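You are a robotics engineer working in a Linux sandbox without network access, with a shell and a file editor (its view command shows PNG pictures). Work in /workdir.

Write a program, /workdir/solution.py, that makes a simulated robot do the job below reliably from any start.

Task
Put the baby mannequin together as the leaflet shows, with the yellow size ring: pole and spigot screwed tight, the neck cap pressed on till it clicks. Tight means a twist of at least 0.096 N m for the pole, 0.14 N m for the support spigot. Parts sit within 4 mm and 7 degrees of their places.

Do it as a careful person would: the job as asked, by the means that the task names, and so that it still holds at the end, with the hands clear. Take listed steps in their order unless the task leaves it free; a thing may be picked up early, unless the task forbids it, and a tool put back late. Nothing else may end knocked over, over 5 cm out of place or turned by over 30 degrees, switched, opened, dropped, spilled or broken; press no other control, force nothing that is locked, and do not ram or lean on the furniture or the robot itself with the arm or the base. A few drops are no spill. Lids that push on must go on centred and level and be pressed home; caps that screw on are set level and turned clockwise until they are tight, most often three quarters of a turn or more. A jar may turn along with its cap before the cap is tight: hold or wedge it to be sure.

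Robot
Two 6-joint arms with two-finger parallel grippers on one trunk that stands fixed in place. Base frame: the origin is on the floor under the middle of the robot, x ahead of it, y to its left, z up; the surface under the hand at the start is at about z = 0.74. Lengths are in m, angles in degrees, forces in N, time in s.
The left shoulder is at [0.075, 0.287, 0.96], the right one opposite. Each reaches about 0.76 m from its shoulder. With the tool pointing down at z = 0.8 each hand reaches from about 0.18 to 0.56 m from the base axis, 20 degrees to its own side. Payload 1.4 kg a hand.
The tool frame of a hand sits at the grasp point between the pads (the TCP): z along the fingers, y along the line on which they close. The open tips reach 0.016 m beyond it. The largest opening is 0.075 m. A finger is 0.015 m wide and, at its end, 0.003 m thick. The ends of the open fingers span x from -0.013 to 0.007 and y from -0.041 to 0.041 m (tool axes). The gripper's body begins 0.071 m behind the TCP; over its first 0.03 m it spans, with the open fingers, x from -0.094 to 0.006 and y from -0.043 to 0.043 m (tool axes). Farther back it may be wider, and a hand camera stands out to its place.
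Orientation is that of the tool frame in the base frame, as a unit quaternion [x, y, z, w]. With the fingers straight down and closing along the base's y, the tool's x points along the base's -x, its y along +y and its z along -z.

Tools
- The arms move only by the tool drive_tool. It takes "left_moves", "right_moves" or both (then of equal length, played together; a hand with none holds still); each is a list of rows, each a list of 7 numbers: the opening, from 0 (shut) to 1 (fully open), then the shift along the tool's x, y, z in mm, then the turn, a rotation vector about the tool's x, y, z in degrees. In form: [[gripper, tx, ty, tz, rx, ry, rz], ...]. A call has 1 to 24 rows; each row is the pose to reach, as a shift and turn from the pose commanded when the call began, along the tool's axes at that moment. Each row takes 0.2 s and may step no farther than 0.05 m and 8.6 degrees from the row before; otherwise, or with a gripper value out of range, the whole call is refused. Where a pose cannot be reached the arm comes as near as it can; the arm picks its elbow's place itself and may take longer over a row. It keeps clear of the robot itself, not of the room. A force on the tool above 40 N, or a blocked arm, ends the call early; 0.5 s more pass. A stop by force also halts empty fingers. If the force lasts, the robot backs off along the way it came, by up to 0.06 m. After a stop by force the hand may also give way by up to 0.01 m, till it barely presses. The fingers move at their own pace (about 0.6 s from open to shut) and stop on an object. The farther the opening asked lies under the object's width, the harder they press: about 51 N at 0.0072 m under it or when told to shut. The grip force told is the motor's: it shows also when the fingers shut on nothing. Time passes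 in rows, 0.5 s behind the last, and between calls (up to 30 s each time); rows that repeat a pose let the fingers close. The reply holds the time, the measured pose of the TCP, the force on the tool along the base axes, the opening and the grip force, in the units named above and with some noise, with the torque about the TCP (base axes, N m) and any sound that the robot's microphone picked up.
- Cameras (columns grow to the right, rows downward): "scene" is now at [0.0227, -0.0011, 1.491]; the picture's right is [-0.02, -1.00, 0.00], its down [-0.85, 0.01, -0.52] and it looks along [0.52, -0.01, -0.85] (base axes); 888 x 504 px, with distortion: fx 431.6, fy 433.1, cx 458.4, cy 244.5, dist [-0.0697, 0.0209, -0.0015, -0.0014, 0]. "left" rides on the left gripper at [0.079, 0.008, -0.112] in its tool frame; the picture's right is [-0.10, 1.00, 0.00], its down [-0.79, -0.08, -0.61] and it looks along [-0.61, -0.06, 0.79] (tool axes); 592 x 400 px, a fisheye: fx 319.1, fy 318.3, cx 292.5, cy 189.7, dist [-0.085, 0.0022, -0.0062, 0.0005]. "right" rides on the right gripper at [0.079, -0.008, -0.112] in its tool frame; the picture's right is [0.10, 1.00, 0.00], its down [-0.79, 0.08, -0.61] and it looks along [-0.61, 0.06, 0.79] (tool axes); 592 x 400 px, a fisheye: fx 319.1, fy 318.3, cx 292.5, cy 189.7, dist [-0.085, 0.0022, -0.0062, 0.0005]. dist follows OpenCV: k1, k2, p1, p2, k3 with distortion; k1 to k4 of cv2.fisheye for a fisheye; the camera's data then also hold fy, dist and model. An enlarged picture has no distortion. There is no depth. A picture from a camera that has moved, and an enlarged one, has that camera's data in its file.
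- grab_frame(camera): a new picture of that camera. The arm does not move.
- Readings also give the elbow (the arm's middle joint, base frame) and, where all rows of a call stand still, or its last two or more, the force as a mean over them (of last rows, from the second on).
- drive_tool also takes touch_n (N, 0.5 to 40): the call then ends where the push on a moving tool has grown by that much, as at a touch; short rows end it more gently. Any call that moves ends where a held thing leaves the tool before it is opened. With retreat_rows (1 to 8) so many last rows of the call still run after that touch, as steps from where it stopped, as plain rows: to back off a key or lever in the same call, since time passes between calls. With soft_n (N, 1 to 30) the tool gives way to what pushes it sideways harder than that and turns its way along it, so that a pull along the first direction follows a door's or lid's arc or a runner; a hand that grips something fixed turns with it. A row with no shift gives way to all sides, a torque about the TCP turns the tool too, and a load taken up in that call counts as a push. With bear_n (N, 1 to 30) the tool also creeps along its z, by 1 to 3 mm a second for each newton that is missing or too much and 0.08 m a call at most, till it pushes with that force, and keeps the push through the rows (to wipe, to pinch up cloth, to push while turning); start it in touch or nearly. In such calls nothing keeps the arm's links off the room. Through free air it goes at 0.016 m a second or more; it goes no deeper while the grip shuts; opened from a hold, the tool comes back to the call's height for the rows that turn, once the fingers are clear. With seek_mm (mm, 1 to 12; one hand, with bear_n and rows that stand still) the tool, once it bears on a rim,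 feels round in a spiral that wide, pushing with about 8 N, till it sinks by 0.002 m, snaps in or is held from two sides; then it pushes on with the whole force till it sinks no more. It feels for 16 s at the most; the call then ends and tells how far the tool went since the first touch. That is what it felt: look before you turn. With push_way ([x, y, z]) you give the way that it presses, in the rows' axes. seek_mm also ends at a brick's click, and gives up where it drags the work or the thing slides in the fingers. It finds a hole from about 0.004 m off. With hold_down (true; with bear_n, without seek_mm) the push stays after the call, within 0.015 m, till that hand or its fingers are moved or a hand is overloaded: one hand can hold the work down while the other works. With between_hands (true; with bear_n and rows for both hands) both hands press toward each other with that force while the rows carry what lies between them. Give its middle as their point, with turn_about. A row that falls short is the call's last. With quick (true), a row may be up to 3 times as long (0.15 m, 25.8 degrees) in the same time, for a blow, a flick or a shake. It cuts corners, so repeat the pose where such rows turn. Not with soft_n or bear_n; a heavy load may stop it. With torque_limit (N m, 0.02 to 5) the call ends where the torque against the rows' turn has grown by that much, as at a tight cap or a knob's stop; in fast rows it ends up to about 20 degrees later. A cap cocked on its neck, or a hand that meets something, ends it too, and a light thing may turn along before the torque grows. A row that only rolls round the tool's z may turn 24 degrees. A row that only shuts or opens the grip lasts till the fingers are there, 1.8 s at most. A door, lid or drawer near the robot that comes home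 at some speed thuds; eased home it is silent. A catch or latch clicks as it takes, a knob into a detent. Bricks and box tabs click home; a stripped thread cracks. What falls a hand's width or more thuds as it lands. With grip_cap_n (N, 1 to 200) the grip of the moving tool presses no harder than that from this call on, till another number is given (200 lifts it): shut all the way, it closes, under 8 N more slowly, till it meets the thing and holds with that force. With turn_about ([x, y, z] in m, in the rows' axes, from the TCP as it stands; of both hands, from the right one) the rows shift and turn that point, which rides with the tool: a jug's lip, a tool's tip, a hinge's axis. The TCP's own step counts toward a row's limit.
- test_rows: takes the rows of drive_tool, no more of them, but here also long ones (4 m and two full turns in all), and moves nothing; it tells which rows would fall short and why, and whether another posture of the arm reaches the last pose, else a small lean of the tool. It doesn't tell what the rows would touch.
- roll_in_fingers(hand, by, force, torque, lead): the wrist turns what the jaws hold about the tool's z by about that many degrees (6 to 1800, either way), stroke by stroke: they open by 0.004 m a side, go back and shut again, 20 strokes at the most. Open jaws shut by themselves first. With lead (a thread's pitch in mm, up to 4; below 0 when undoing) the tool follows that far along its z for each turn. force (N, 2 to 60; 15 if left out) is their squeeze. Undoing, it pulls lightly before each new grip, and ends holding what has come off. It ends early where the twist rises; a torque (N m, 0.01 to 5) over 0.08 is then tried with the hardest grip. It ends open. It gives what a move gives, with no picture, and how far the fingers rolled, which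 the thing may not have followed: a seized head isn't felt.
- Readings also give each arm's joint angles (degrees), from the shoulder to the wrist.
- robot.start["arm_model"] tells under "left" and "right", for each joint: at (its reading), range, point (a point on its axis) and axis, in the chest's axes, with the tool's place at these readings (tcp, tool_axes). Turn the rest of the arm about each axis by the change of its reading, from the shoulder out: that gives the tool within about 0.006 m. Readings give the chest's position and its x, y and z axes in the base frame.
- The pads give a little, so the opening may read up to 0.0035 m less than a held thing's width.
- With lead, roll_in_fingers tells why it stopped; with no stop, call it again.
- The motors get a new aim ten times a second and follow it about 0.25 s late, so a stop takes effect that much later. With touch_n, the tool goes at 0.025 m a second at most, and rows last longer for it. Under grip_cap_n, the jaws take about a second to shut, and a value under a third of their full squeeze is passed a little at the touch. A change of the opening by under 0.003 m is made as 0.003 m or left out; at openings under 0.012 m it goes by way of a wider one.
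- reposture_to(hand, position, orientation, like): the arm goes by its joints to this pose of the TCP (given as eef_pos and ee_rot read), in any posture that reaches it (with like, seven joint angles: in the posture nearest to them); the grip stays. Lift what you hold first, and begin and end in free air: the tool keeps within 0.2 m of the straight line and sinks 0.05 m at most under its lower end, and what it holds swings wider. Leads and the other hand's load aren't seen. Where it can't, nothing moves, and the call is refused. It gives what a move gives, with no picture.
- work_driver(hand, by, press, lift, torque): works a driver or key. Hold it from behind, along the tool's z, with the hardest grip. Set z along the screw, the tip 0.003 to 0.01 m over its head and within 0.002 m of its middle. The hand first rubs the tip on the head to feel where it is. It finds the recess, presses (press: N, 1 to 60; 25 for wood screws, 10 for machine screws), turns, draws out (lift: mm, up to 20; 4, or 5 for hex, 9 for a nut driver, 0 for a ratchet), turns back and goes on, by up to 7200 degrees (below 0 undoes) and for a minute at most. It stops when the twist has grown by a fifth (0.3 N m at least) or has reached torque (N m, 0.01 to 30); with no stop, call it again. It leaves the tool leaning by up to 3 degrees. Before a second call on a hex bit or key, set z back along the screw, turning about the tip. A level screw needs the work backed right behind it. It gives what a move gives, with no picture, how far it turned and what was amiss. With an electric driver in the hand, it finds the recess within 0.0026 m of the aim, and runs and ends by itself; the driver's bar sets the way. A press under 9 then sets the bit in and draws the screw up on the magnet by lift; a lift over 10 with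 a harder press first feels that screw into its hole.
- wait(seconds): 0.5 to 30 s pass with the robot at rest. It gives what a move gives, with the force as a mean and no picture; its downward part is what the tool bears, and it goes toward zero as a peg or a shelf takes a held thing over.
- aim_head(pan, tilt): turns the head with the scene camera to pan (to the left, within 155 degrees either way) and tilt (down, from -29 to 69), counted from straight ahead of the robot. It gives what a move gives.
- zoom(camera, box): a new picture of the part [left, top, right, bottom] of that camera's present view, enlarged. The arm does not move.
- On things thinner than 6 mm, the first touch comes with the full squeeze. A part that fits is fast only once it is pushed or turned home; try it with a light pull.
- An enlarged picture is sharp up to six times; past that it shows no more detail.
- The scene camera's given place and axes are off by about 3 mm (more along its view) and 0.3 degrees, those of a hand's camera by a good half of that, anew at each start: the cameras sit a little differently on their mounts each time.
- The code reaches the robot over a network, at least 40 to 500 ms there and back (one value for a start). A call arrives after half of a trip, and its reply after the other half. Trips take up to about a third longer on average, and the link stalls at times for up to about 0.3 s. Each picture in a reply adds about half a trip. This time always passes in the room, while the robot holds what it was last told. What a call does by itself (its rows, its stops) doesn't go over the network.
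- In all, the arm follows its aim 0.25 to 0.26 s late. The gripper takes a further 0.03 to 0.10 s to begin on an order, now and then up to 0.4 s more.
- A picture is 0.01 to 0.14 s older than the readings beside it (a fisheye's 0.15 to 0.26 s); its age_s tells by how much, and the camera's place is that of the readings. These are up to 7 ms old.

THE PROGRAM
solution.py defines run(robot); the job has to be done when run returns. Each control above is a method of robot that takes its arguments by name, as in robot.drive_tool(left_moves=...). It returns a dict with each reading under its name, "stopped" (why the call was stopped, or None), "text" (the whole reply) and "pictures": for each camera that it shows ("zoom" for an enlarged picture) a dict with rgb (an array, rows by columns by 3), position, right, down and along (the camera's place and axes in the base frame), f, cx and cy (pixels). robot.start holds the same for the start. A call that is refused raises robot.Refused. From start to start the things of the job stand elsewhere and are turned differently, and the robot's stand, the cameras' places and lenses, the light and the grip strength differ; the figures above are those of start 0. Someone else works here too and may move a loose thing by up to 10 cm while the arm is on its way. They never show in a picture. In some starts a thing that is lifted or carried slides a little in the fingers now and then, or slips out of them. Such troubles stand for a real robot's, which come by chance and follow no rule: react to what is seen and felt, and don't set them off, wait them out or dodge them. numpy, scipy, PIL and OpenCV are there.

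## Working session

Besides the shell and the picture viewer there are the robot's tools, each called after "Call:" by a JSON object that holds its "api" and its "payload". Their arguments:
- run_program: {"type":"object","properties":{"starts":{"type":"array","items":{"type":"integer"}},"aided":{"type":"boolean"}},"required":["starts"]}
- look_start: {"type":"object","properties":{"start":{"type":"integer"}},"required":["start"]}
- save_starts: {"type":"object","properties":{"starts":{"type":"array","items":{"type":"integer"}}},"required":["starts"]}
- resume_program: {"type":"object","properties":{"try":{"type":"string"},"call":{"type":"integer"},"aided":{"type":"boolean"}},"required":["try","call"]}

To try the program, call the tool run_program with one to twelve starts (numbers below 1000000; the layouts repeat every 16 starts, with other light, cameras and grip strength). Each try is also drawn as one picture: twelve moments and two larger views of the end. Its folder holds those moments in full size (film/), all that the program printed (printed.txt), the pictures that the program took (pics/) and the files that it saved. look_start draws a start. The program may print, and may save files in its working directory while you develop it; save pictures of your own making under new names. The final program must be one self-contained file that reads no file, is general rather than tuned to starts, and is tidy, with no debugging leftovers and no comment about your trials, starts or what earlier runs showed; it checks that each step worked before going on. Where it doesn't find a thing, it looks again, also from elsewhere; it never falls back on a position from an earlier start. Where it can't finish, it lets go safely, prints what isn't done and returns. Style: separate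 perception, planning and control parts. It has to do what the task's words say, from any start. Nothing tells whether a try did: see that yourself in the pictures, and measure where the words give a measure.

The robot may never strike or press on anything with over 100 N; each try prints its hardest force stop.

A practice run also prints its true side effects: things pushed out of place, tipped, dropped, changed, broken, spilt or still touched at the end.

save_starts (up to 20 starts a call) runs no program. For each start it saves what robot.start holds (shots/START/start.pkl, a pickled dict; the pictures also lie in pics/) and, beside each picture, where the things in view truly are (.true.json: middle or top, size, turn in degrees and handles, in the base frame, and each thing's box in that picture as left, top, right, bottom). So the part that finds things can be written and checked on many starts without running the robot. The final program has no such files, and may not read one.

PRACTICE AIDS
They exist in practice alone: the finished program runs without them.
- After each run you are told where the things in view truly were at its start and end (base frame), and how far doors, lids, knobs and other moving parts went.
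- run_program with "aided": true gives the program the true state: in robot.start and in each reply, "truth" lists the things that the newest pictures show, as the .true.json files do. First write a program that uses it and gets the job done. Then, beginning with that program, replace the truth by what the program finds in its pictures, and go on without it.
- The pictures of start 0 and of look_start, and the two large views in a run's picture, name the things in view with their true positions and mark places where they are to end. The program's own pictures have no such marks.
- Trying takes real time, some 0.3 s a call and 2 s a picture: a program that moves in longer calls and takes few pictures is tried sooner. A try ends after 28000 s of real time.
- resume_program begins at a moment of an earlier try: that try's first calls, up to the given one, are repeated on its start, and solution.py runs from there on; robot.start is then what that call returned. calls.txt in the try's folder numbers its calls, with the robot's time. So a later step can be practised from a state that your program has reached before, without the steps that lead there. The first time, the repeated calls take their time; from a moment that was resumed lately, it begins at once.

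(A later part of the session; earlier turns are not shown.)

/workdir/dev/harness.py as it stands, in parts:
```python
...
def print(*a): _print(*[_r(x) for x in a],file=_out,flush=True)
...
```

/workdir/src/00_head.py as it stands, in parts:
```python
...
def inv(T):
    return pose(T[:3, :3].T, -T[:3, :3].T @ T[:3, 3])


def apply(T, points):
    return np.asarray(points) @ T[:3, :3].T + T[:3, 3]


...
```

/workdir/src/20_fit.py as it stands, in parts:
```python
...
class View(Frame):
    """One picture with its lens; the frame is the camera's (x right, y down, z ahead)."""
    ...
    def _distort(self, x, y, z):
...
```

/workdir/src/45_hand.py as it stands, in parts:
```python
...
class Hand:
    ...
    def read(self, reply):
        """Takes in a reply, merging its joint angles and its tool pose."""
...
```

```bash
cd /workdir && cat dev/harness.py dev/lib.py dev/build.sh exp/e1.py; cat /tmp/t.py
```

```text
# ---------------------------------------------------------------- dev harness
import pickle, os, time, sys
from PIL import Image
np.set_printoptions(precision=2, suppress=True, linewidth=170)
NAMES={'mannequin foot':'foot','cover ring':'cover','yellow size ring':'yellow','hip piece':'hip','waist piece':'waist','chest piece':'chest','neck piece':'neck','mannequin arm':'arm','pole':'pole','support spigot':'spigot','neck cap':'cap','peg board':'board','arm holder':'holder','blue size ring':'blue'}
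_out=open('out.txt','w');_print=print
def _r(x): return round(float(x),2) if isinstance(x,(float,np.floating)) else type(x)(_r(y) for y in x) if isinstance(x,(list,tuple)) else x
def print(*a): _print(*[_r(x) for x in a],file=_out,flush=True)
class Spy:
    def __init__(s,robot): s.r=robot;s.start=robot.start;s.Refused=robot.Refused;s.n=0;s.log=[];s.truth=robot.start.get('truth');s.last=robot.start;s.seen={};s.spent={};s.t0=time.time()
    def __getattr__(s,k):
        def f(**a):
            t=time.time();r=getattr(s.r,k)(**a);s.n+=1;s.last=r;u=s.spent.setdefault(k,[0,0]);u[0]+=1;u[1]+=time.time()-t
            if r.get('truth'):
                s.truth=r['truth']
                for t in r['truth']: s.seen[NAMES.get(t['name'])]=t
            s.log.append((s.n,k,a,{x:y for x,y in r.items() if x!='pictures'}));return r
        return f
_vi=View.__init__
def _keep(self,picture,*a): _vi(self,picture,*a);self.rgb=picture['rgb'];self.picture=picture
View.__init__=_keep
def draw(view,fit=None,bodies=(),scale=1):
    img=cv2.resize(view.rgb,None,fx=scale,fy=scale,interpolation=cv2.INTER_CUBIC)
    es=[e for e in fit.edges if e.view is view] if fit else [Edges(view,b,list(bodies),.002,300) for b in bodies]
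    for e in es:
        if not e.count: continue
        P=view.project(apply(e.body.world(),e.local));fo=e.found if fit else np.ones(len(P))
        for p,f in zip(P,fo): cv2.circle(img,tuple(int(x) for x in ((p+.5)*scale-.5)*16),14,(0,255,0) if f>.4 else (255,0,0),-1,cv2.LINE_AA,4)
    return img
def sheet(name,imgs,cols=None):
    cols=cols or len(imgs);rows=[imgs[i:i+cols] for i in range(0,len(imgs),cols)]
    im=Image.new('RGB',(max(sum(i.shape[1] for i in r) for r in rows),sum(max(i.shape[0] for i in r) for r in rows)));y=0
    for r in rows:
        x=0
        for i in r: im.paste(Image.fromarray(i),(x,y));x+=i.shape[1]
        y+=max(i.shape[0] for i in r)
    im.save(name+'.jpg',quality=88)
def from_truth(cell,truth):
    "bodies from the practice aid, refined on zooms"
    things=[];views=[]
    for t in truth:
        n=NAMES.get(t['name'])
        if not n: continue
        sh=SHAPES[n];R=rot(UP*t['yaw']*DEG);b=Body(n,sh,pose(R,np.array(t['centre'])-R@sh.centre));b.truth=t
        if t['tilt']==0: b.T[2,3]=TABLE_Z
        things.append(b)
    cell.things=things;up=[b for b in things if b.truth['tilt']==0]
    for b in things: b.view=cell.view(None,np.array(b.truth['centre']),2.4*b.shape.radius)
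    for reach in (.008,.002):
        Fit([b.view for b in up],up,[Prior(cell.head,[.004,.004,.008,.006,.006,.006])]+[Prior(b,[.0005,.0005,1e-5,1e-4,1e-4,.01]) for b in up],(),reach,80)
    for b in up: b.spread=np.diag(np.array([.0005,.0005,.0002,.003,.003,.01])**2)
    for b in things:
        if b in up: continue
        c=np.array(b.truth['centre']);best=[];v=b.view;arm=b.name=='arm'
        for yaw in np.arange(0,360,15)*DEG:
          for roll in (np.arange(0,360,30)*DEG if arm else [0]):
           for pitch in ([90] if arm and b.truth['tilt']>55 else [90,60,30,10] if arm else [b.truth['tilt']]):
            R=rot(UP*yaw)@rot(EY*pitch*DEG)@rot(UP*roll)@(rot(EY*13*DEG) if arm else np.eye(3))
            if abs(np.degrees(angle(R[:,2],UP))-b.truth['tilt'])>14: continue
            b.T=pose(R,c-R@b.shape.centre)
            if arm: sc=np.mean(v.sample(v.project(apply(b.T,cloud(b.shape,.01)))[None])[0][:,0])
            else: sc=np.mean(Edges(v,b,up,.0015,60).score[:,0])
            best.append((sc,b.T))
        best.sort(key=lambda x:-x[0]);res=[]
        for _,T in best[:16 if arm else 5]:
            mid=Frame(T@shift(b.shape.centre));b.parent=mid;b.T=shift(-b.shape.centre)
            f=Fit([v],[b],[Prior(mid,[.001]*3+[.3]*3)],up,reach=.012 if arm else .005,count=60)
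            res.append((f.support()[0]-abs(np.degrees(angle(b.world()[:3,2],UP))-b.truth['tilt'])/50,b.world()));b.parent=None
        res.sort(key=lambda x:-x[0]);b.T=res[0][1]
def vs_truth(spy,b):
    ts=[t for t in spy.truth or [] if NAMES.get(t['name'])==b.name]
    if not ts: return f'{b.name}: no truth'
    t=min(ts,key=lambda t:norm(t['centre']-b.middle()))
    return f"{b.name} true {t['centre']} tilt {t['tilt']} yaw {t['yaw']} | est-true {(b.middle()-t['centre'])/MM} tilt {np.degrees(angle(b.world()[:3,2],UP)):.1f} yaw {np.degrees(yaw_of(b.world())):.0f}"
def save_state(job,name):
    c=job.cell;fr={id(h.tool):h.name for h in c.hands};fr.update({id(b):i for i,b in enumerate(c.things)})
    d=dict(n=c.robot.n,head=c.head.T,things=[(b.name,b.T,b.spread,fr.get(id(b.parent))) for b in c.things],
      hands=[({k:getattr(h,k) for k in('errors','covariance','lash','mount','q','width')},fr.get(id(h.load)),{k:v for k,v in vars(job.drives[h]).items() if k not in('cell','hand')}) for h in c.hands],extra=getattr(job,'memory',None))
    pickle.dump(d,open(name+'.pkl','wb'));print(f'[saved {name} at call {c.robot.n}]')
def load_state(robot,path,make):
    d=pickle.load(open(path,'rb'));st=pickle.load(open(os.path.dirname(path)+'/start.pkl','rb'))
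    spy=Spy(robot);now=spy.start;spy.start=st;spy.n=d['n'];pickle.dump(st,open('start.pkl','wb'));job=make(spy);c=job.cell
    c.head=Frame(d['head']);c.things=[Body(n,SHAPES[n],T) for n,T,_,_ in d['things']]
    fr={h.name:h.tool for h in c.hands};fr.update(dict(enumerate(c.things)))
    for b,(_,_,sp,par) in zip(c.things,d['things']): b.spread=sp;b.parent=fr.get(par)
    for h,(v,load,dr) in zip(c.hands,d['hands']):
        vars(h).update(v);h.load=fr.get(load);vars(job.drives[h]).update({k:x for k,x in dr.items() if k in vars(job.drives[h])});h.read(now)
    if d['extra'] is not None: job.memory=d['extra']
    return job
def begin(robot,make):
    pickle.dump(robot.start,open('start.pkl','wb'));return make(Spy(robot))
def finish(job):
    r=job.cell.robot;pickle.dump(r.log,open('log.pkl','wb'));import resource
    print('real',round(time.time()-r.t0),'cpu',round(time.process_time()),'MB',resource.getrusage(0).ru_maxrss//1024,{k:(n,round(t)) for k,(n,t) in r.spent.items()})
def says(r): return ' | '.join(l for l in r['text'].split('\n') if not any(l.startswith(k) for k in('left_','right_','chest','head','time','truth')))[:600]
def note(*a): print(*a)
_pn={}
def picture(tag,views,fit=None,bodies=()):
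    _pn[tag]=_pn.get(tag,0)+1;sheet(f'{tag}_{_pn[tag]}',[draw(v,fit,bodies) for v in views])
def truth(cell,b):
    ts=[t for t in cell.robot.truth or [] if NAMES.get(t['name'])==b.name]
    if not ts: return f'<{b.name} ?>'
    t=min(ts,key=lambda t:norm(t['centre']-b.middle()))
    return f"<{b.name} {np.round(np.array(t['centre'])*1e3).astype(int)} y{t['yaw']:.0f} t{t['tilt']} err {np.round((b.middle()-t['centre'])/MM,1)}>"
import glob,os,pickle,json,time,sys
import numpy as np
from PIL import Image
np.set_printoptions(precision=3,suppress=True,linewidth=170)
for _f in sorted(glob.glob('/workdir/src/*.py')): exec(compile(open(_f).read(),_f,'exec'))
def loadpic(path):
    p=json.load(open(path[:-4]+'.json'));p={k:(np.array(v) if isinstance(v,list) else v) for k,v in p.items()}
    p['rgb']=np.array(Image.open(path).convert('RGB'));return p
def mkview(p,*a):
    v=View(p,*a);v.rgb=p['rgb'];return v
def draw(view,bodies,fit=None,scale=1,crop=None,scenery=()):
    img=cv2.resize(view.rgb,None,fx=scale,fy=scale,interpolation=cv2.INTER_CUBIC);allp=[]
    for b in bodies:
        es=[e for e in fit.edges if e.view is view and e.body is b] if fit else [Edges(view,b,list(bodies)+list(scenery),.002,300)]
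        for e in es:
            if not e.count: continue
            P=view.project(apply(b.world(),e.local));allp.append(P);fo=e.found if fit else np.ones(len(P))
            for p,f in zip(P,fo): cv2.circle(img,tuple(int(x) for x in ((p+.5)*scale-.5)*16),14,(0,255,0) if f>.4 else (255,0,0),-1,cv2.LINE_AA,4)
    if crop and allp:
        P=np.concatenate(allp);c=(P.min(0)+P.max(0))/2*scale
        img=cv2.getRectSubPix(img,crop,(float(int(c[0])),float(int(c[1]))))
    return img
def grid(imgs,cols,path='/tmp/a.png'):
    W=max(i.shape[1] for i in imgs);H=max(i.shape[0] for i in imgs)
    im=Image.new('RGB',(W*cols,H*((len(imgs)+cols-1)//cols)))
    for k,i in enumerate(imgs): im.paste(Image.fromarray(i),((k%cols)*W,(k//cols)*H))
    im.save(path)
NAMES={'mannequin foot':'foot','cover ring':'cover','yellow size ring':'yellow','hip piece':'hip','waist piece':'waist','chest piece':'chest','neck piece':'neck','mannequin arm':'arm','pole':'pole','support spigot':'spigot','neck cap':'cap','peg board':'board','arm holder':'holder','blue size ring':'blue'}
class Fake:
    def __init__(s,start): s.start=start
def note(*a): print(*a)
def layout_truth(s):
    out=[]
    for f in glob.glob(f'/workdir/shots/{s}/pics/*.true.json'):
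        d=json.load(open(f))
        for t in (d if isinstance(d,list) else d['things']):
            if t['name'] in NAMES and not any(o['name']==t['name'] and o['centre']==t['centre'] for o in out): out.append(t)
    return out
def fake_cell(s,rng):
    c=Cell(Fake(pickle.load(open(f'/workdir/shots/{s}/start.pkl','rb'))))
    for t in layout_truth(s):
        n=NAMES[t['name']]
        if n=='arm': rest=RESTS[n][0 if t['tilt']>101 else 6 if t['tilt']<80 else rng.choice([3,9])];yaw=rng.uniform(0,6.3)
        elif n in('pole','spigot'): rest=RESTS[n][0];yaw=rng.uniform(0,6.3)
        else: rest=RESTS[n][0];yaw=t['yaw']*DEG
        c.things.append(Body(n,SHAPES[n],pose(rot(UP*yaw),(*t['centre'][:2],0))@rest))
    return c
#!/bin/bash
# dev/build.sh [experiment.py]: solution.py = src + (harness + experiment)
cd /workdir
if [ -n "$1" ]; then cat src/*.py dev/harness.py "$1" > solution.py; else cat src/*.py > solution.py; fi
python -c "import ast;ast.parse(open('solution.py').read())"
def look_both(job,hand,target,tag=None,reach=4*MM,point=None,span=.09):
    c=job.cell;b=hand.load;point=apply(b.world(),(0,0,0)) if point is None else point
    views=[c.view(hand),c.view(hand,point,span),c.view(None,point,span)]
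    before=b.T.copy()
    fit=c.observe(views,[b,target],[hand],reach)
    print('  look',b.name,'support',[np.round(fit.support(b,v),2).tolist() for v in views],[np.round(fit.support(target,v),2).tolist() for v in views],'moved in hand',twist(inv(before)@b.T)*1e3)
    if tag: sheet(tag,[draw(v,fit) for v in views])
    return fit
def aim_at(job,hand,goal,lift,within=.7*MM):
    "bring the held body to goal raised by lift"
    b=hand.load;d=job.drives[hand];T=shift(UP*lift)@goal@inv(b.T)
    if norm(T[:3,3]-hand.tool.T[:3,3])>.003: d.line(T)
    e0=twist(inv(goal)@b.world())*1e3;n=job.cell.robot.n
    ok=d.trim(T,b.T[:3,3],within);print('  aim',lift,'line',e0,'trim',twist(inv(goal)@b.world())*1e3,ok,job.cell.robot.n-n)
def round_goal(b,seat):
    "seat pose with the yaw that the held body has"
    return pose(rot(swing(b.world()[:3,2],seat[:3,2]))@b.world()[:3,:3],seat[:3,3])
def startup(robot):
    job=begin(robot,Skills);c=job.cell
    for h in c.hands: job.drives[h].follow([job.PARKED])
    c.call('aim_head',pan=8,tilt=56);r=c.robot.grab_frame(camera='scene');c.head=Frame(View.told(r['pictures']['scene']))
    from_truth(c,r['truth'])
    for b in c.things: print(vs_truth(c.robot,b))
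    for h in c.hands: job.calibrate(h)
    save_state(job,'calibrated');return job
def insert_trial(job,hand,target,mouth_z,depth,tag=None,point=(0,0,0),force=4,stay=False,enter=2.5):
    c=job.cell;b=hand.load;d=job.drives[hand];n0=c.robot.n
    def rel(): return apply(inv(target.world()),apply(b.world(),point))/MM-(0,0,mouth_z)
    def look(tag=None):
        p=apply(b.world(),point);views=[c.view(hand),c.view(hand,p,.08)];fit=c.observe(views,[b,target],[hand],2.5*MM)
        if tag: sheet(tag,[draw(v,fit) for v in views])
    seat=round_goal(b,target.world()@shift(UP*mouth_z*MM))
    d.line(shift(UP*.007)@seat@shift(-np.array(point))@inv(b.T));msg=f'hover {rel()}'
    for k in range(4):
        look(tag and tag+'_a');pt=apply(b.T,point);mouth=apply(target.world(),(0,0,mouth_z*MM))
        miss=d.landing(pt,mouth)[1];msg+=f' miss {miss/MM}'
        if norm(miss)<.3*MM or k==3: break
        n=c.robot.n;d.steer(pt,mouth);msg+=f' taps {c.robot.n-n}'
    msg+=f' at {rel()}';n=c.robot.n;ok=d.lower(pt,mouth,enter*MM);msg+=f' lowered{c.robot.n-n} {rel()}';look(tag and tag+'_b');msg+=f' seen {rel()}'
    if not ok:
        d.push(pt,-2.5*UP,None,3.);msg+=f' STIRRED {rel()}';look();msg+=f' seen {rel()}';ok=rel()[2]<-1.5
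    if ok:
        d.push(pt,-force*UP,round_goal(b,target.world()@shift(UP*(mouth_z-depth)*MM))@shift(-np.array(point))@inv(b.T));msg+=f' pushed {rel()}';look(tag and tag+'_c');msg+=f' seen {rel()}'
    print('trial',ok,c.robot.n-n0,msg)
    if not(ok and stay): d.line(shift(UP*(.014-rel()[2]*MM))@hand.tool.T,.004,free=False)
    return ok
def show_record(d):
    for q,l,m,st,ld in d.record: print('rec',np.round(l,1),np.round(m/DEG,2),np.round(st/DEG,1),ld)
def take_from_above(job,b,z,opening=.04,hand=None):
    c=job.cell;best=(np.inf,)
    for h in [hand] if hand else c.hands:
        az=np.arange(-180,180,10)*DEG;T=poses(leaning(az,0*az),apply(b.world(),(0,0,z*MM)));m=h.margin(h.rough(T));m2=np.min([np.roll(m,k) for k in range(-6,7)],0)
        k=np.argmax(m2);print(h.name,'margins',np.round(m/DEG).astype(int),'best az',az[k]/DEG)
        if -m2[k]<best[0]: best=(-m2[k],h,az[k])
    _,hand,az=best;d=job.drives[hand];job.park(c.other(hand));d.grip=opening/OPEN
    goal=lambda back: pose(leaning(az,0),apply(b.world(),(0,0,z*MM+back)))
    job.travel(hand,goal(.055));foot=c.named('foot')[0]
    for back in (.03,0):
        views=[c.view(hand),c.view(hand,b.middle(),.1)];fit=c.observe(views,[foot],[hand],4*MM,marks=c.things);d.line(goal(back))
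    print('before trim',twist(inv(goal(0))@hand.tool.T)*1e3);d.trim(goal(0),within=.8*MM);print('after',twist(inv(goal(0))@hand.tool.T)*1e3)
    return hand
def truths(c,*names):
    c.robot.grab_frame(camera='right');c.robot.grab_frame(camera='scene')
    for n in names:
        t=c.robot.seen.get(n);print('   ',n,t and (t['centre'],t['yaw'],t['tilt']))
def tr(c,*names): return ' '.join(f"{n} {c.robot.seen[n]['centre']} {c.robot.seen[n]['yaw']} t{c.robot.seen[n]['tilt']}" for n in names)
def arc(job,hand,T0,axis,a0,a1,force,**opt):
    d=job.drives[hand];qs=[hand.solve(turn(UP*a,axis)@T0) for a in np.linspace(a0,a1,int(abs(a1-a0)/(7*DEG))+2)]
    aims,lead=d.led(np.array(qs));aims=[a+hand.linkage.jacobian(q)[:3].T@(-force*UP)/d.STIFFNESS for a,q in zip(aims,qs[1:])]
    r=d.command([*aims,aims[-1]],**opt);return r,(qs[-1]-hand.q)/DEG
def screw_trial(job,hand,b,z,strokes,span=160,squeeze=30,force=4,opening=.04,names=('foot','pole'),pieces=4,**opt):
    c=job.cell;d=job.drives[hand];foot=c.named('foot')[0];mid=yaw_of(hand.tool.T)+np.pi;height=apply(b.world(),(0,0,z*MM))[2]
    for k in range(strokes):
        axis=foot.world()[:3,3].copy();axis[2]=height;T=pose(leaning(mid+span/2*DEG,0),axis)
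        now=wrap(yaw_of(hand.tool.T)+np.pi-mid);Tn=pose(leaning(mid+now,0),axis)
        d.follow([hand.solve(turn(UP*a,axis)@Tn) for a in np.linspace(0,span/2*DEG-now,20)],.04)
        fit=c.observe([c.view(hand)],[foot],[hand],3*MM,marks=c.things);axis=foot.world()[:3,3].copy();axis[2]=height;T=pose(leaning(mid+span/2*DEG,0),axis)
        e0=twist(inv(T)@hand.tool.T)*1e3;d.trim(pose(T[:3,:3],[*axis[:2],hand.tool.T[2,3]]),within=1.2*MM,tries=3);e1=twist(inv(T)@hand.tool.T)*1e3
        d.set_grip(0,grip_cap_n=squeeze);T0=hand.tool.T.copy();print(f'stroke {k} arrive {e0[:3]} trim {e1[:3]} shut {twist(inv(T)@T0)[:3]*1e3} w {hand.width/MM:.1f} sq {hand.squeeze}',tr(c,*names))
        for j in range(pieces):
            r,lag=arc(job,hand,T0,axis,-span*DEG*j/pieces,-span*DEG*(j+1)/pieces,force,**opt)
            print('    lag',lag,'F',hand.force,'tz',r[hand.name+'_torque'][2],'off',(hand.tool.T[:3,3]-T0[:3,3])/MM,tr(c,*names),r['stopped'] or '',says(r))
            if r['stopped']: break
        d.relax();d.set_grip(opening)
def hook_trial(job,hand,host,seat,tilt,delta,error,side=2.5,down=3.,sway=1.5,stay=False):
    c=job.cell;body=hand.load;d=job.drives[hand];joint=JOINTS[body.name];n0=c.robot.n
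    A=unit((host.world()[:3,3]-hand.base()[:3,3])*[1,1,0]);B=np.cross(UP,A)
    T=host.world()@seat;R=T[:3,:3] if joint.ways else rot(swing(body.world()[:3,2],T[:3,2]))@body.world()[:3,:3]
    lip=lambda:apply(body.T,joint.lip)
    mouth=lambda:apply(host.world()@seat,joint.lip)+UP*joint.travel
    def gap(): g=apply(hand.tool.T,lip())-mouth();return np.array([g@A,g@B,g[2]])/MM
    def tool(p,t): return pose(rot(B*t*DEG)@R,p)@shift(-joint.lip)@inv(body.T)
    off=(delta+error[0])*MM*A+error[1]*MM*B
    d.line(tool(mouth()+off+UP*.008+A*.003,tilt));msg=''
    for k in range(3):
        p=apply(body.world(),joint.lip);c.observe([c.view(hand),c.view(hand,p,.08)],[body,c.named('foot')[0]],[hand],2.5*MM,marks=[b for b in c.things if b.name!='cover'])
        if norm(d.landing(lip(),mouth()+off)[1])<.6*MM: break
        d.steer(lip(),mouth()+off,.4*MM)
    d.lower(lip(),mouth()+off,joint.bite,3.);msg+=f' landed {gap()}'
    here=apply(hand.tool.T,lip());p1=here-A*(delta+.5)*MM-UP*.003
    d.push(lip(),-side*A-down*UP,[tool(p1,tilt)],B*sway,.6*MM);msg+=f' drawn {gap()}'
    here=apply(hand.tool.T,lip());d.push(lip(),-side*.6*A-down*UP,[tool(here-UP*.004,0)],B*sway,3*MM);msg+=f' righted {gap()}'
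    ok=gap()[2]<-joint.bite/MM
    print('hook',ok,tilt,delta,error,c.robot.n-n0,msg,truth(c,body),truth(c,c.named('foot')[0])[:22])
    if not(ok and stay): d.line(shift(UP*(.015-gap()[2]*MM))@hand.tool.T,.004,free=False)
    return ok
def resume20(robot):
    job=load_state(robot,'/workdir/runs/020_start0/pole_axial.pkl',Skills);c=job.cell;c.robot.n=415
    c.things.append(Body('holder',SHAPES['holder'],pose(rot(UP*-88*DEG),(.63,-.234,.74))));c.things[-1].spread*=.1
    c.named('pole')[0].T=shift(UP*22*MM);h=c.hands[0];d=job.drives[h];d.aim=h.q+d.sag(h.q)
    d.line(shift(UP*.05)@h.tool.T);d.sync();return job
def fetch(job,body,seats=None):
    joint=JOINTS[body.name];host=job.cell.named(joint.host)[0];rise=joint.travel+.02
    cost,hand,i,goal=job.planner.transfer(body,host.world()@(joint.seats() if seats is None else seats),rise);seat=inv(host.world())@goal
    job.pick(hand,body,i);job.travel(hand,shift(UP*rise)@goal@inv(body.T));return hand,host,seat,i
import time;t=time.time()
exec(open('/workdir/dev/lib.py').read())
print('load',time.time()-t,{k:len(g.T) for k,g in GRASPS.items()})
rng=np.random.default_rng(0)
for s in range(16):
    c=fake_cell(s,rng);p=Planner(c);N=lambda n:c.named(n)[0];msg=f'{s}'
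    foot=N('foot')
    for n in ('cover','pole','yellow','spigot','hip','waist','chest','arm','arm','neck','cap'):
        bs=[b for b in c.named(n) if b.parent is None];j=JOINTS[n];host=N(j.host) if c.named(j.host) else None
        if not bs or host is None: msg+=f' {n} missing';continue
        b=bs[0];seats=j.seats() if n=='arm' else j.seat[None]
        if n=='arm': seats=[x for x in seats if not any(o.parent and np.allclose(o.T,x) for o in c.named(n))]
        if n=='hip': seats=[inv(host.world())@pose(rot(UP*np.pi/2),apply(host.world(),j.seat[:3,3]))]
        t=time.time();msg+=f' | {n} '
        for k in range(4):
            pl=p.plan(b,[host.world()@x for x in seats],j.travel+.02)
            msg+=(f"{pl.cost:.1f} " if not k else ',')+''.join(m.hand.name[0] for m in pl.holds)
            if pl.goal is None: break
            if len(pl.holds)>1:
                b.parent=pl.holds[0].hand.tool;b.T=inv(pl.holds[0].T)
                try: p.meeting(b,pl.holds[1])
                except Trouble: msg+='NOMEET'
                b.parent=None
            b.T=pl.goal
            if pl.final: break
        t=time.time()-t;msg+=(f' {t:.0f}s' if t>1 else '')
        b.T=min(j.seats(),key=lambda x:norm(twist(inv(host.world()@x)@b.T))) if pl.final else seats[0];b.parent=host
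        if n in('pole','spigot'): b.T=shift(-UP*.005)@b.T
    print(msg,flush=True)
```

```bash
cd /workdir && export OMP_NUM_THREADS=1 OPENBLAS_NUM_THREADS=1 && cat > /tmp/a.py <<'E'
import pickle,glob,numpy as np
from PIL import Image
ds=sorted(glob.glob('/workdir/runs/02[89]_start*'),key=lambda p:int(p.split('start')[1]))
for k in range(2):
    im=Image.new('RGB',(888*2,400*4))
    for i,d in enumerate(ds[8*k:8*k+8]):
        s=pickle.load(open(d+'/survey.pkl','rb'));p=s['frame']['pictures']['scene']
        im.paste(Image.fromarray(p['rgb'][30:430]),((i%2)*888,(i//2)*400))
    im.save(f'/tmp/p{k}.png')
print({k:v for k,v in p.items() if k!='rgb'})
print({k:v for k,v in s['tiles'][0]['pictures']['zoom'].items() if k!='rgb'} if isinstance(s['tiles'][0],dict) else type(s['tiles'][0]))
print(s['frame']['truth'])
E
python /tmp/a.py
```

```text
{'position': array([0.0243, 0.0098, 1.4943]), 'right': array([ 0.1384, -0.9904,  0.    ]), 'down': array([-0.8215, -0.1148, -0.5585]), 'along': array([ 0.5531,  0.0773, -0.8295]), 'f': 333.9, 'cx': 458.4, 'cy': 244.5, 'fy': 335.1, 'dist': array([-0.0697,  0.0209, -0.0015, -0.0014,  0.    ]), 'model': 'radial', 'age_s': 0.032}
{'position': array([0.0243, 0.0098, 1.4943]), 'right': array([ 0.1385, -0.9904,  0.    ]), 'down': array([-0.8215, -0.1148, -0.5585]), 'along': array([ 0.5531,  0.0773, -0.8295]), 'f': 1835.2, 'cx': 1897.3, 'cy': 807.2, 'age_s': 0.031}
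[{'name': 'mannequin foot', 'centre': [0.454, 0.017, 0.756], 'size': [0.17, 0.17, 0.033], 'yaw': -178.0, 'tilt': 0, 'foot_top_z': [0.74, 0.773]}, {'name': 'cover ring', 'centre': [0.697, -0.17, 0.746], 'size': [0.054, 0.054, 0.012], 'yaw': 123.0, 'tilt': 0, 'foot_top_z': [0.74, 0.752]}, {'name': 'yellow size ring', 'centre': [0.385, -0.383, 0.749], 'size': [0.034, 0.034, 0.018], 'yaw': 176.0, 'tilt': 0, 'foot_top_z': [0.74, 0.758]}, {'name': 'hip piece', 'centre': [0.469, 0.278, 0.807], 'size': [0.156, 0.118, 0.134], 'yaw': 87.0, 'tilt': 0, 'foot_top_z': [0.74, 0.874]}, {'name': 'waist piece', 'centre': [0.646, 0.153, 0.787], 'size': [0.15, 0.12, 0.094], 'yaw': 93.0, 'tilt': 0, 'foot_top_z': [0.74, 0.834]}, {'name': 'chest piece', 'centre': [0.496, 0.458, 0.809], 'size': [0.166, 0.114, 0.137], 'yaw': -165.0, 'tilt': 0, 'foot_top_z': [0.74, 0.877]}, {'name': 'neck piece', 'centre': [0.451, -0.426, 0.761], 'size': [0.054, 0.054, 0.043], 'yaw': 173.0, 'tilt': 0, 'foot_top_z': [0.74, 0.783]}, {'name': 'mannequin arm', 'centre': [0.565, -0.031, 0.762], 'size': [0.078, 0.05, 0.144], 'yaw': 30.0, 'tilt': 67, 'foot_top_z': [0.698, 0.826]}, {'name': 'mannequin arm', 'centre': [0.475, -0.285, 0.761], 'size': [0.078, 0.05, 0.144], 'yaw': -101.0, 'tilt': 77, 'foot_top_z': [0.702, 0.82]}, {'name': 'pole', 'centre': [0.528, -0.393, 0.749], 'size': [0.018, 0.018, 0.066], 'yaw': 116.0, 'tilt': 90, 'foot_top_z': [0.74, 0.758]}, {'name': 'support spigot', 'centre': [0.317, -0.217, 0.752], 'size': [0.027, 0.027, 0.054], 'yaw': 167.0, 'tilt': 95, 'foot_top_z': [0.732, 0.771]}, {'name': 'neck cap', 'centre': [0.552, -0.486, 0.753], 'size': [0.055, 0.055, 0.027], 'yaw': 167.0, 'tilt': 0, 'foot_top_z': [0.74, 0.767]}, {'name': 'blue size ring', 'centre': [0.472, -0.34, 0.749], 'size': [0.034,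 0.034, 0.018], 'yaw': -90.0, 'tilt': 0, 'foot_top_z': [0.74, 0.758]}, {'name': 'peg board', 'centre': [0.381, -0.24, 0.752], 'size': [0.14, 0.06, 0.024], 'yaw': -90.0, 'tilt': 0, 'foot_top_z': [0.74, 0.764]}]
```

View /tmp/p0.png

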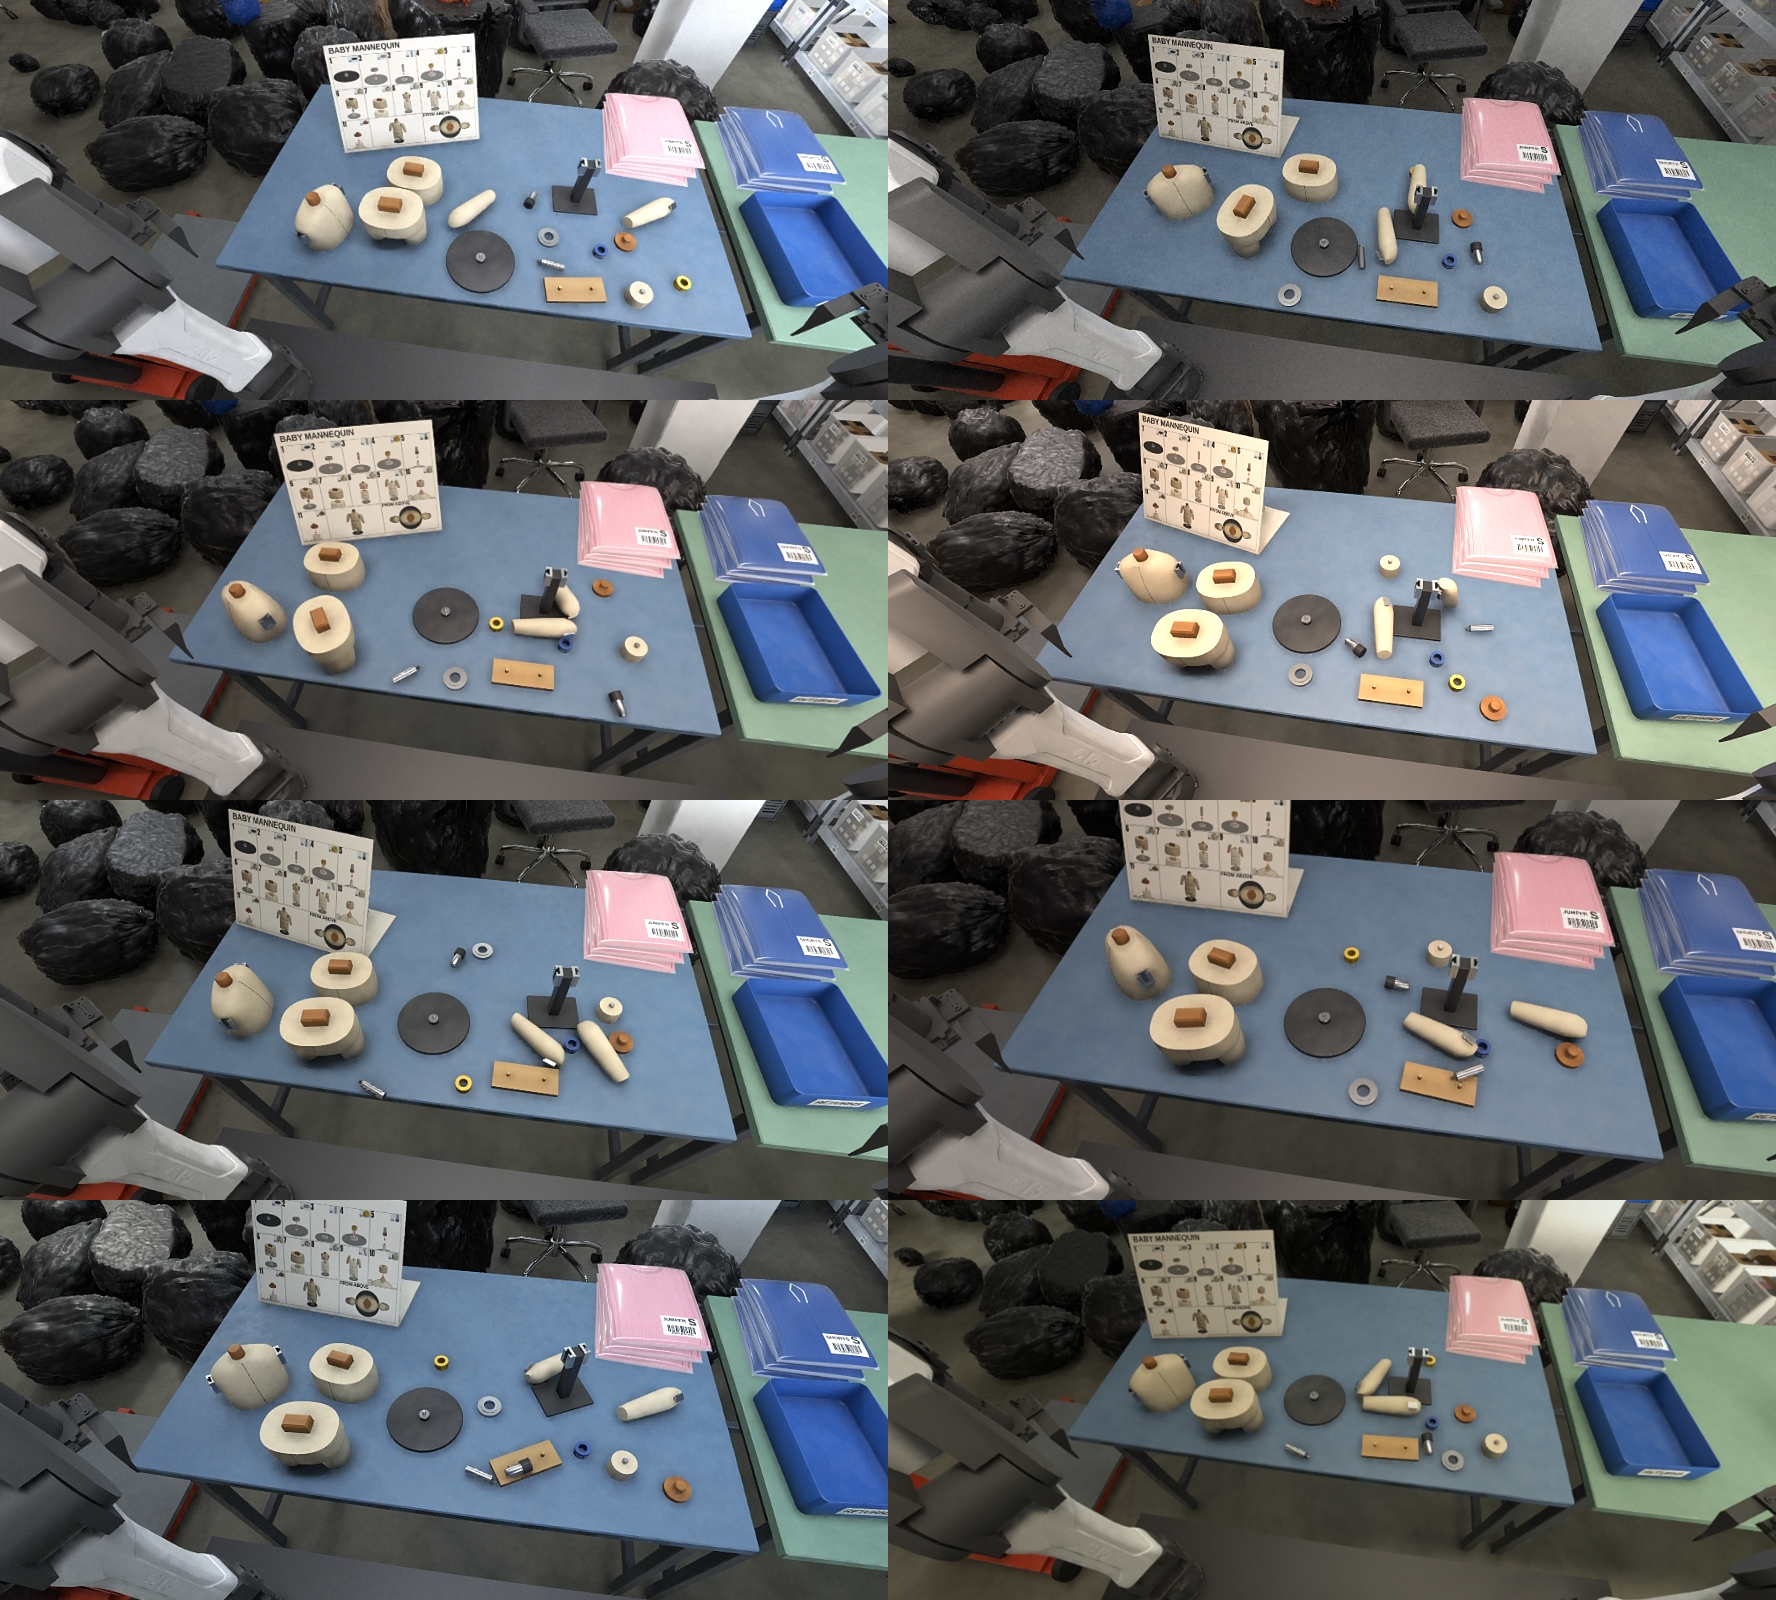

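View /tmp/p1.png

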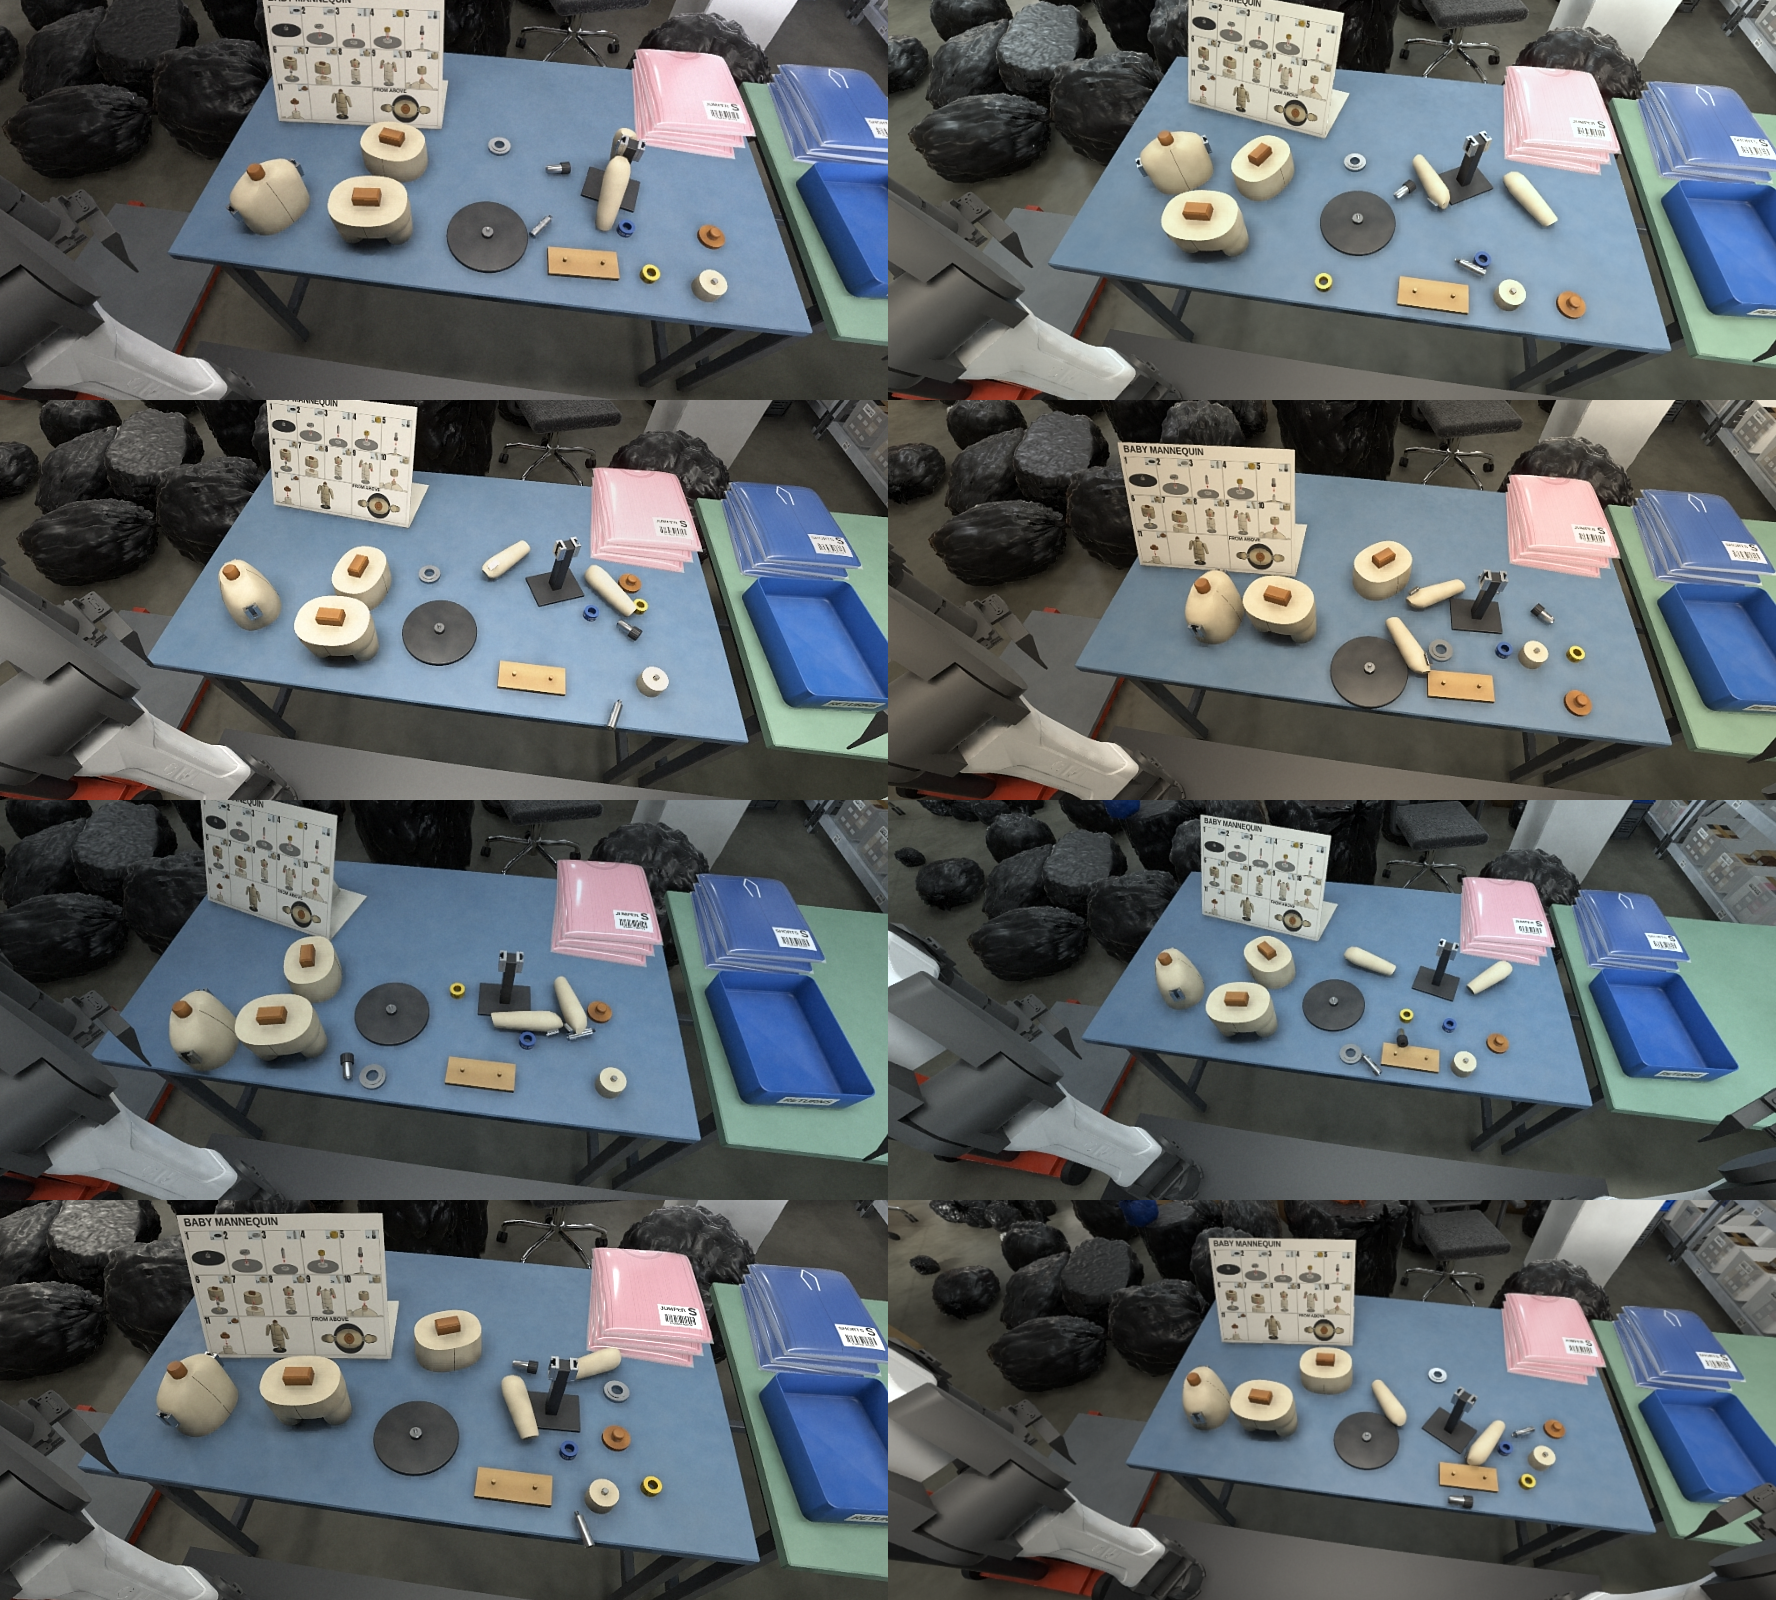

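```bash
cd /workdir && export OMP_NUM_THREADS=1 OPENBLAS_NUM_THREADS=1 && cat >> dev/lib.py <<'E'
SURVEYS={int(d.split('start')[1]):d for d in glob.glob('/workdir/runs/02[89]_start*')}
def load_survey(n):
    s=pickle.load(open(SURVEYS[n]+'/survey.pkl','rb'));s['start']=pickle.load(open(SURVEYS[n]+'/start.pkl','rb'));return s
E
cat > /tmp/a.py <<'E'
exec(open('/workdir/dev/lib.py').read())
def mosaic(frame,tiles,f=1400):
    lens=View(frame);corners=np.array(list(itertools.product((.24,.95),(-.62,.75),(.74,.88))))
    local=apply(inv(lens.T),corners);uv=local[:,:2]/local[:,2:]*f;low=uv.min(0);size=(uv.max(0)-low).astype(int)
    u,v=np.meshgrid(np.arange(size[0])+low[0],np.arange(size[1])+low[1])
    px=(lens._distort(u,v,f)*lens.f+lens.c).astype(np.float32)
    rgb=cv2.remap(frame['rgb'],px,None,cv2.INTER_LINEAR)
    for t in tiles:
        k=f/t['f'];M=np.array([[k,0,-low[0]-k*t['cx']],[0,k,-low[1]-k*t['cy']]])
        cv2.warpAffine(t['rgb'],M,tuple(size),rgb,cv2.INTER_LINEAR,cv2.BORDER_TRANSPARENT)
    return dict(frame,rgb=rgb,f=f,fy=f,cx=-low[0],cy=-low[1],model=None)
s=load_survey(33);t=time.time()
m=mosaic(s['frame']['pictures']['scene'],[t['pictures']['zoom'] for t in s['tiles']]);print(m['rgb'].shape,time.time()-t)
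Image.fromarray(m['rgb']).resize((m['rgb'].shape[1]*2//3,m['rgb'].shape[0]*2//3)).save('/tmp/a.png')
E
python /tmp/a.py
```

```text
(1287, 3012, 3) 0.4587066173553467
```

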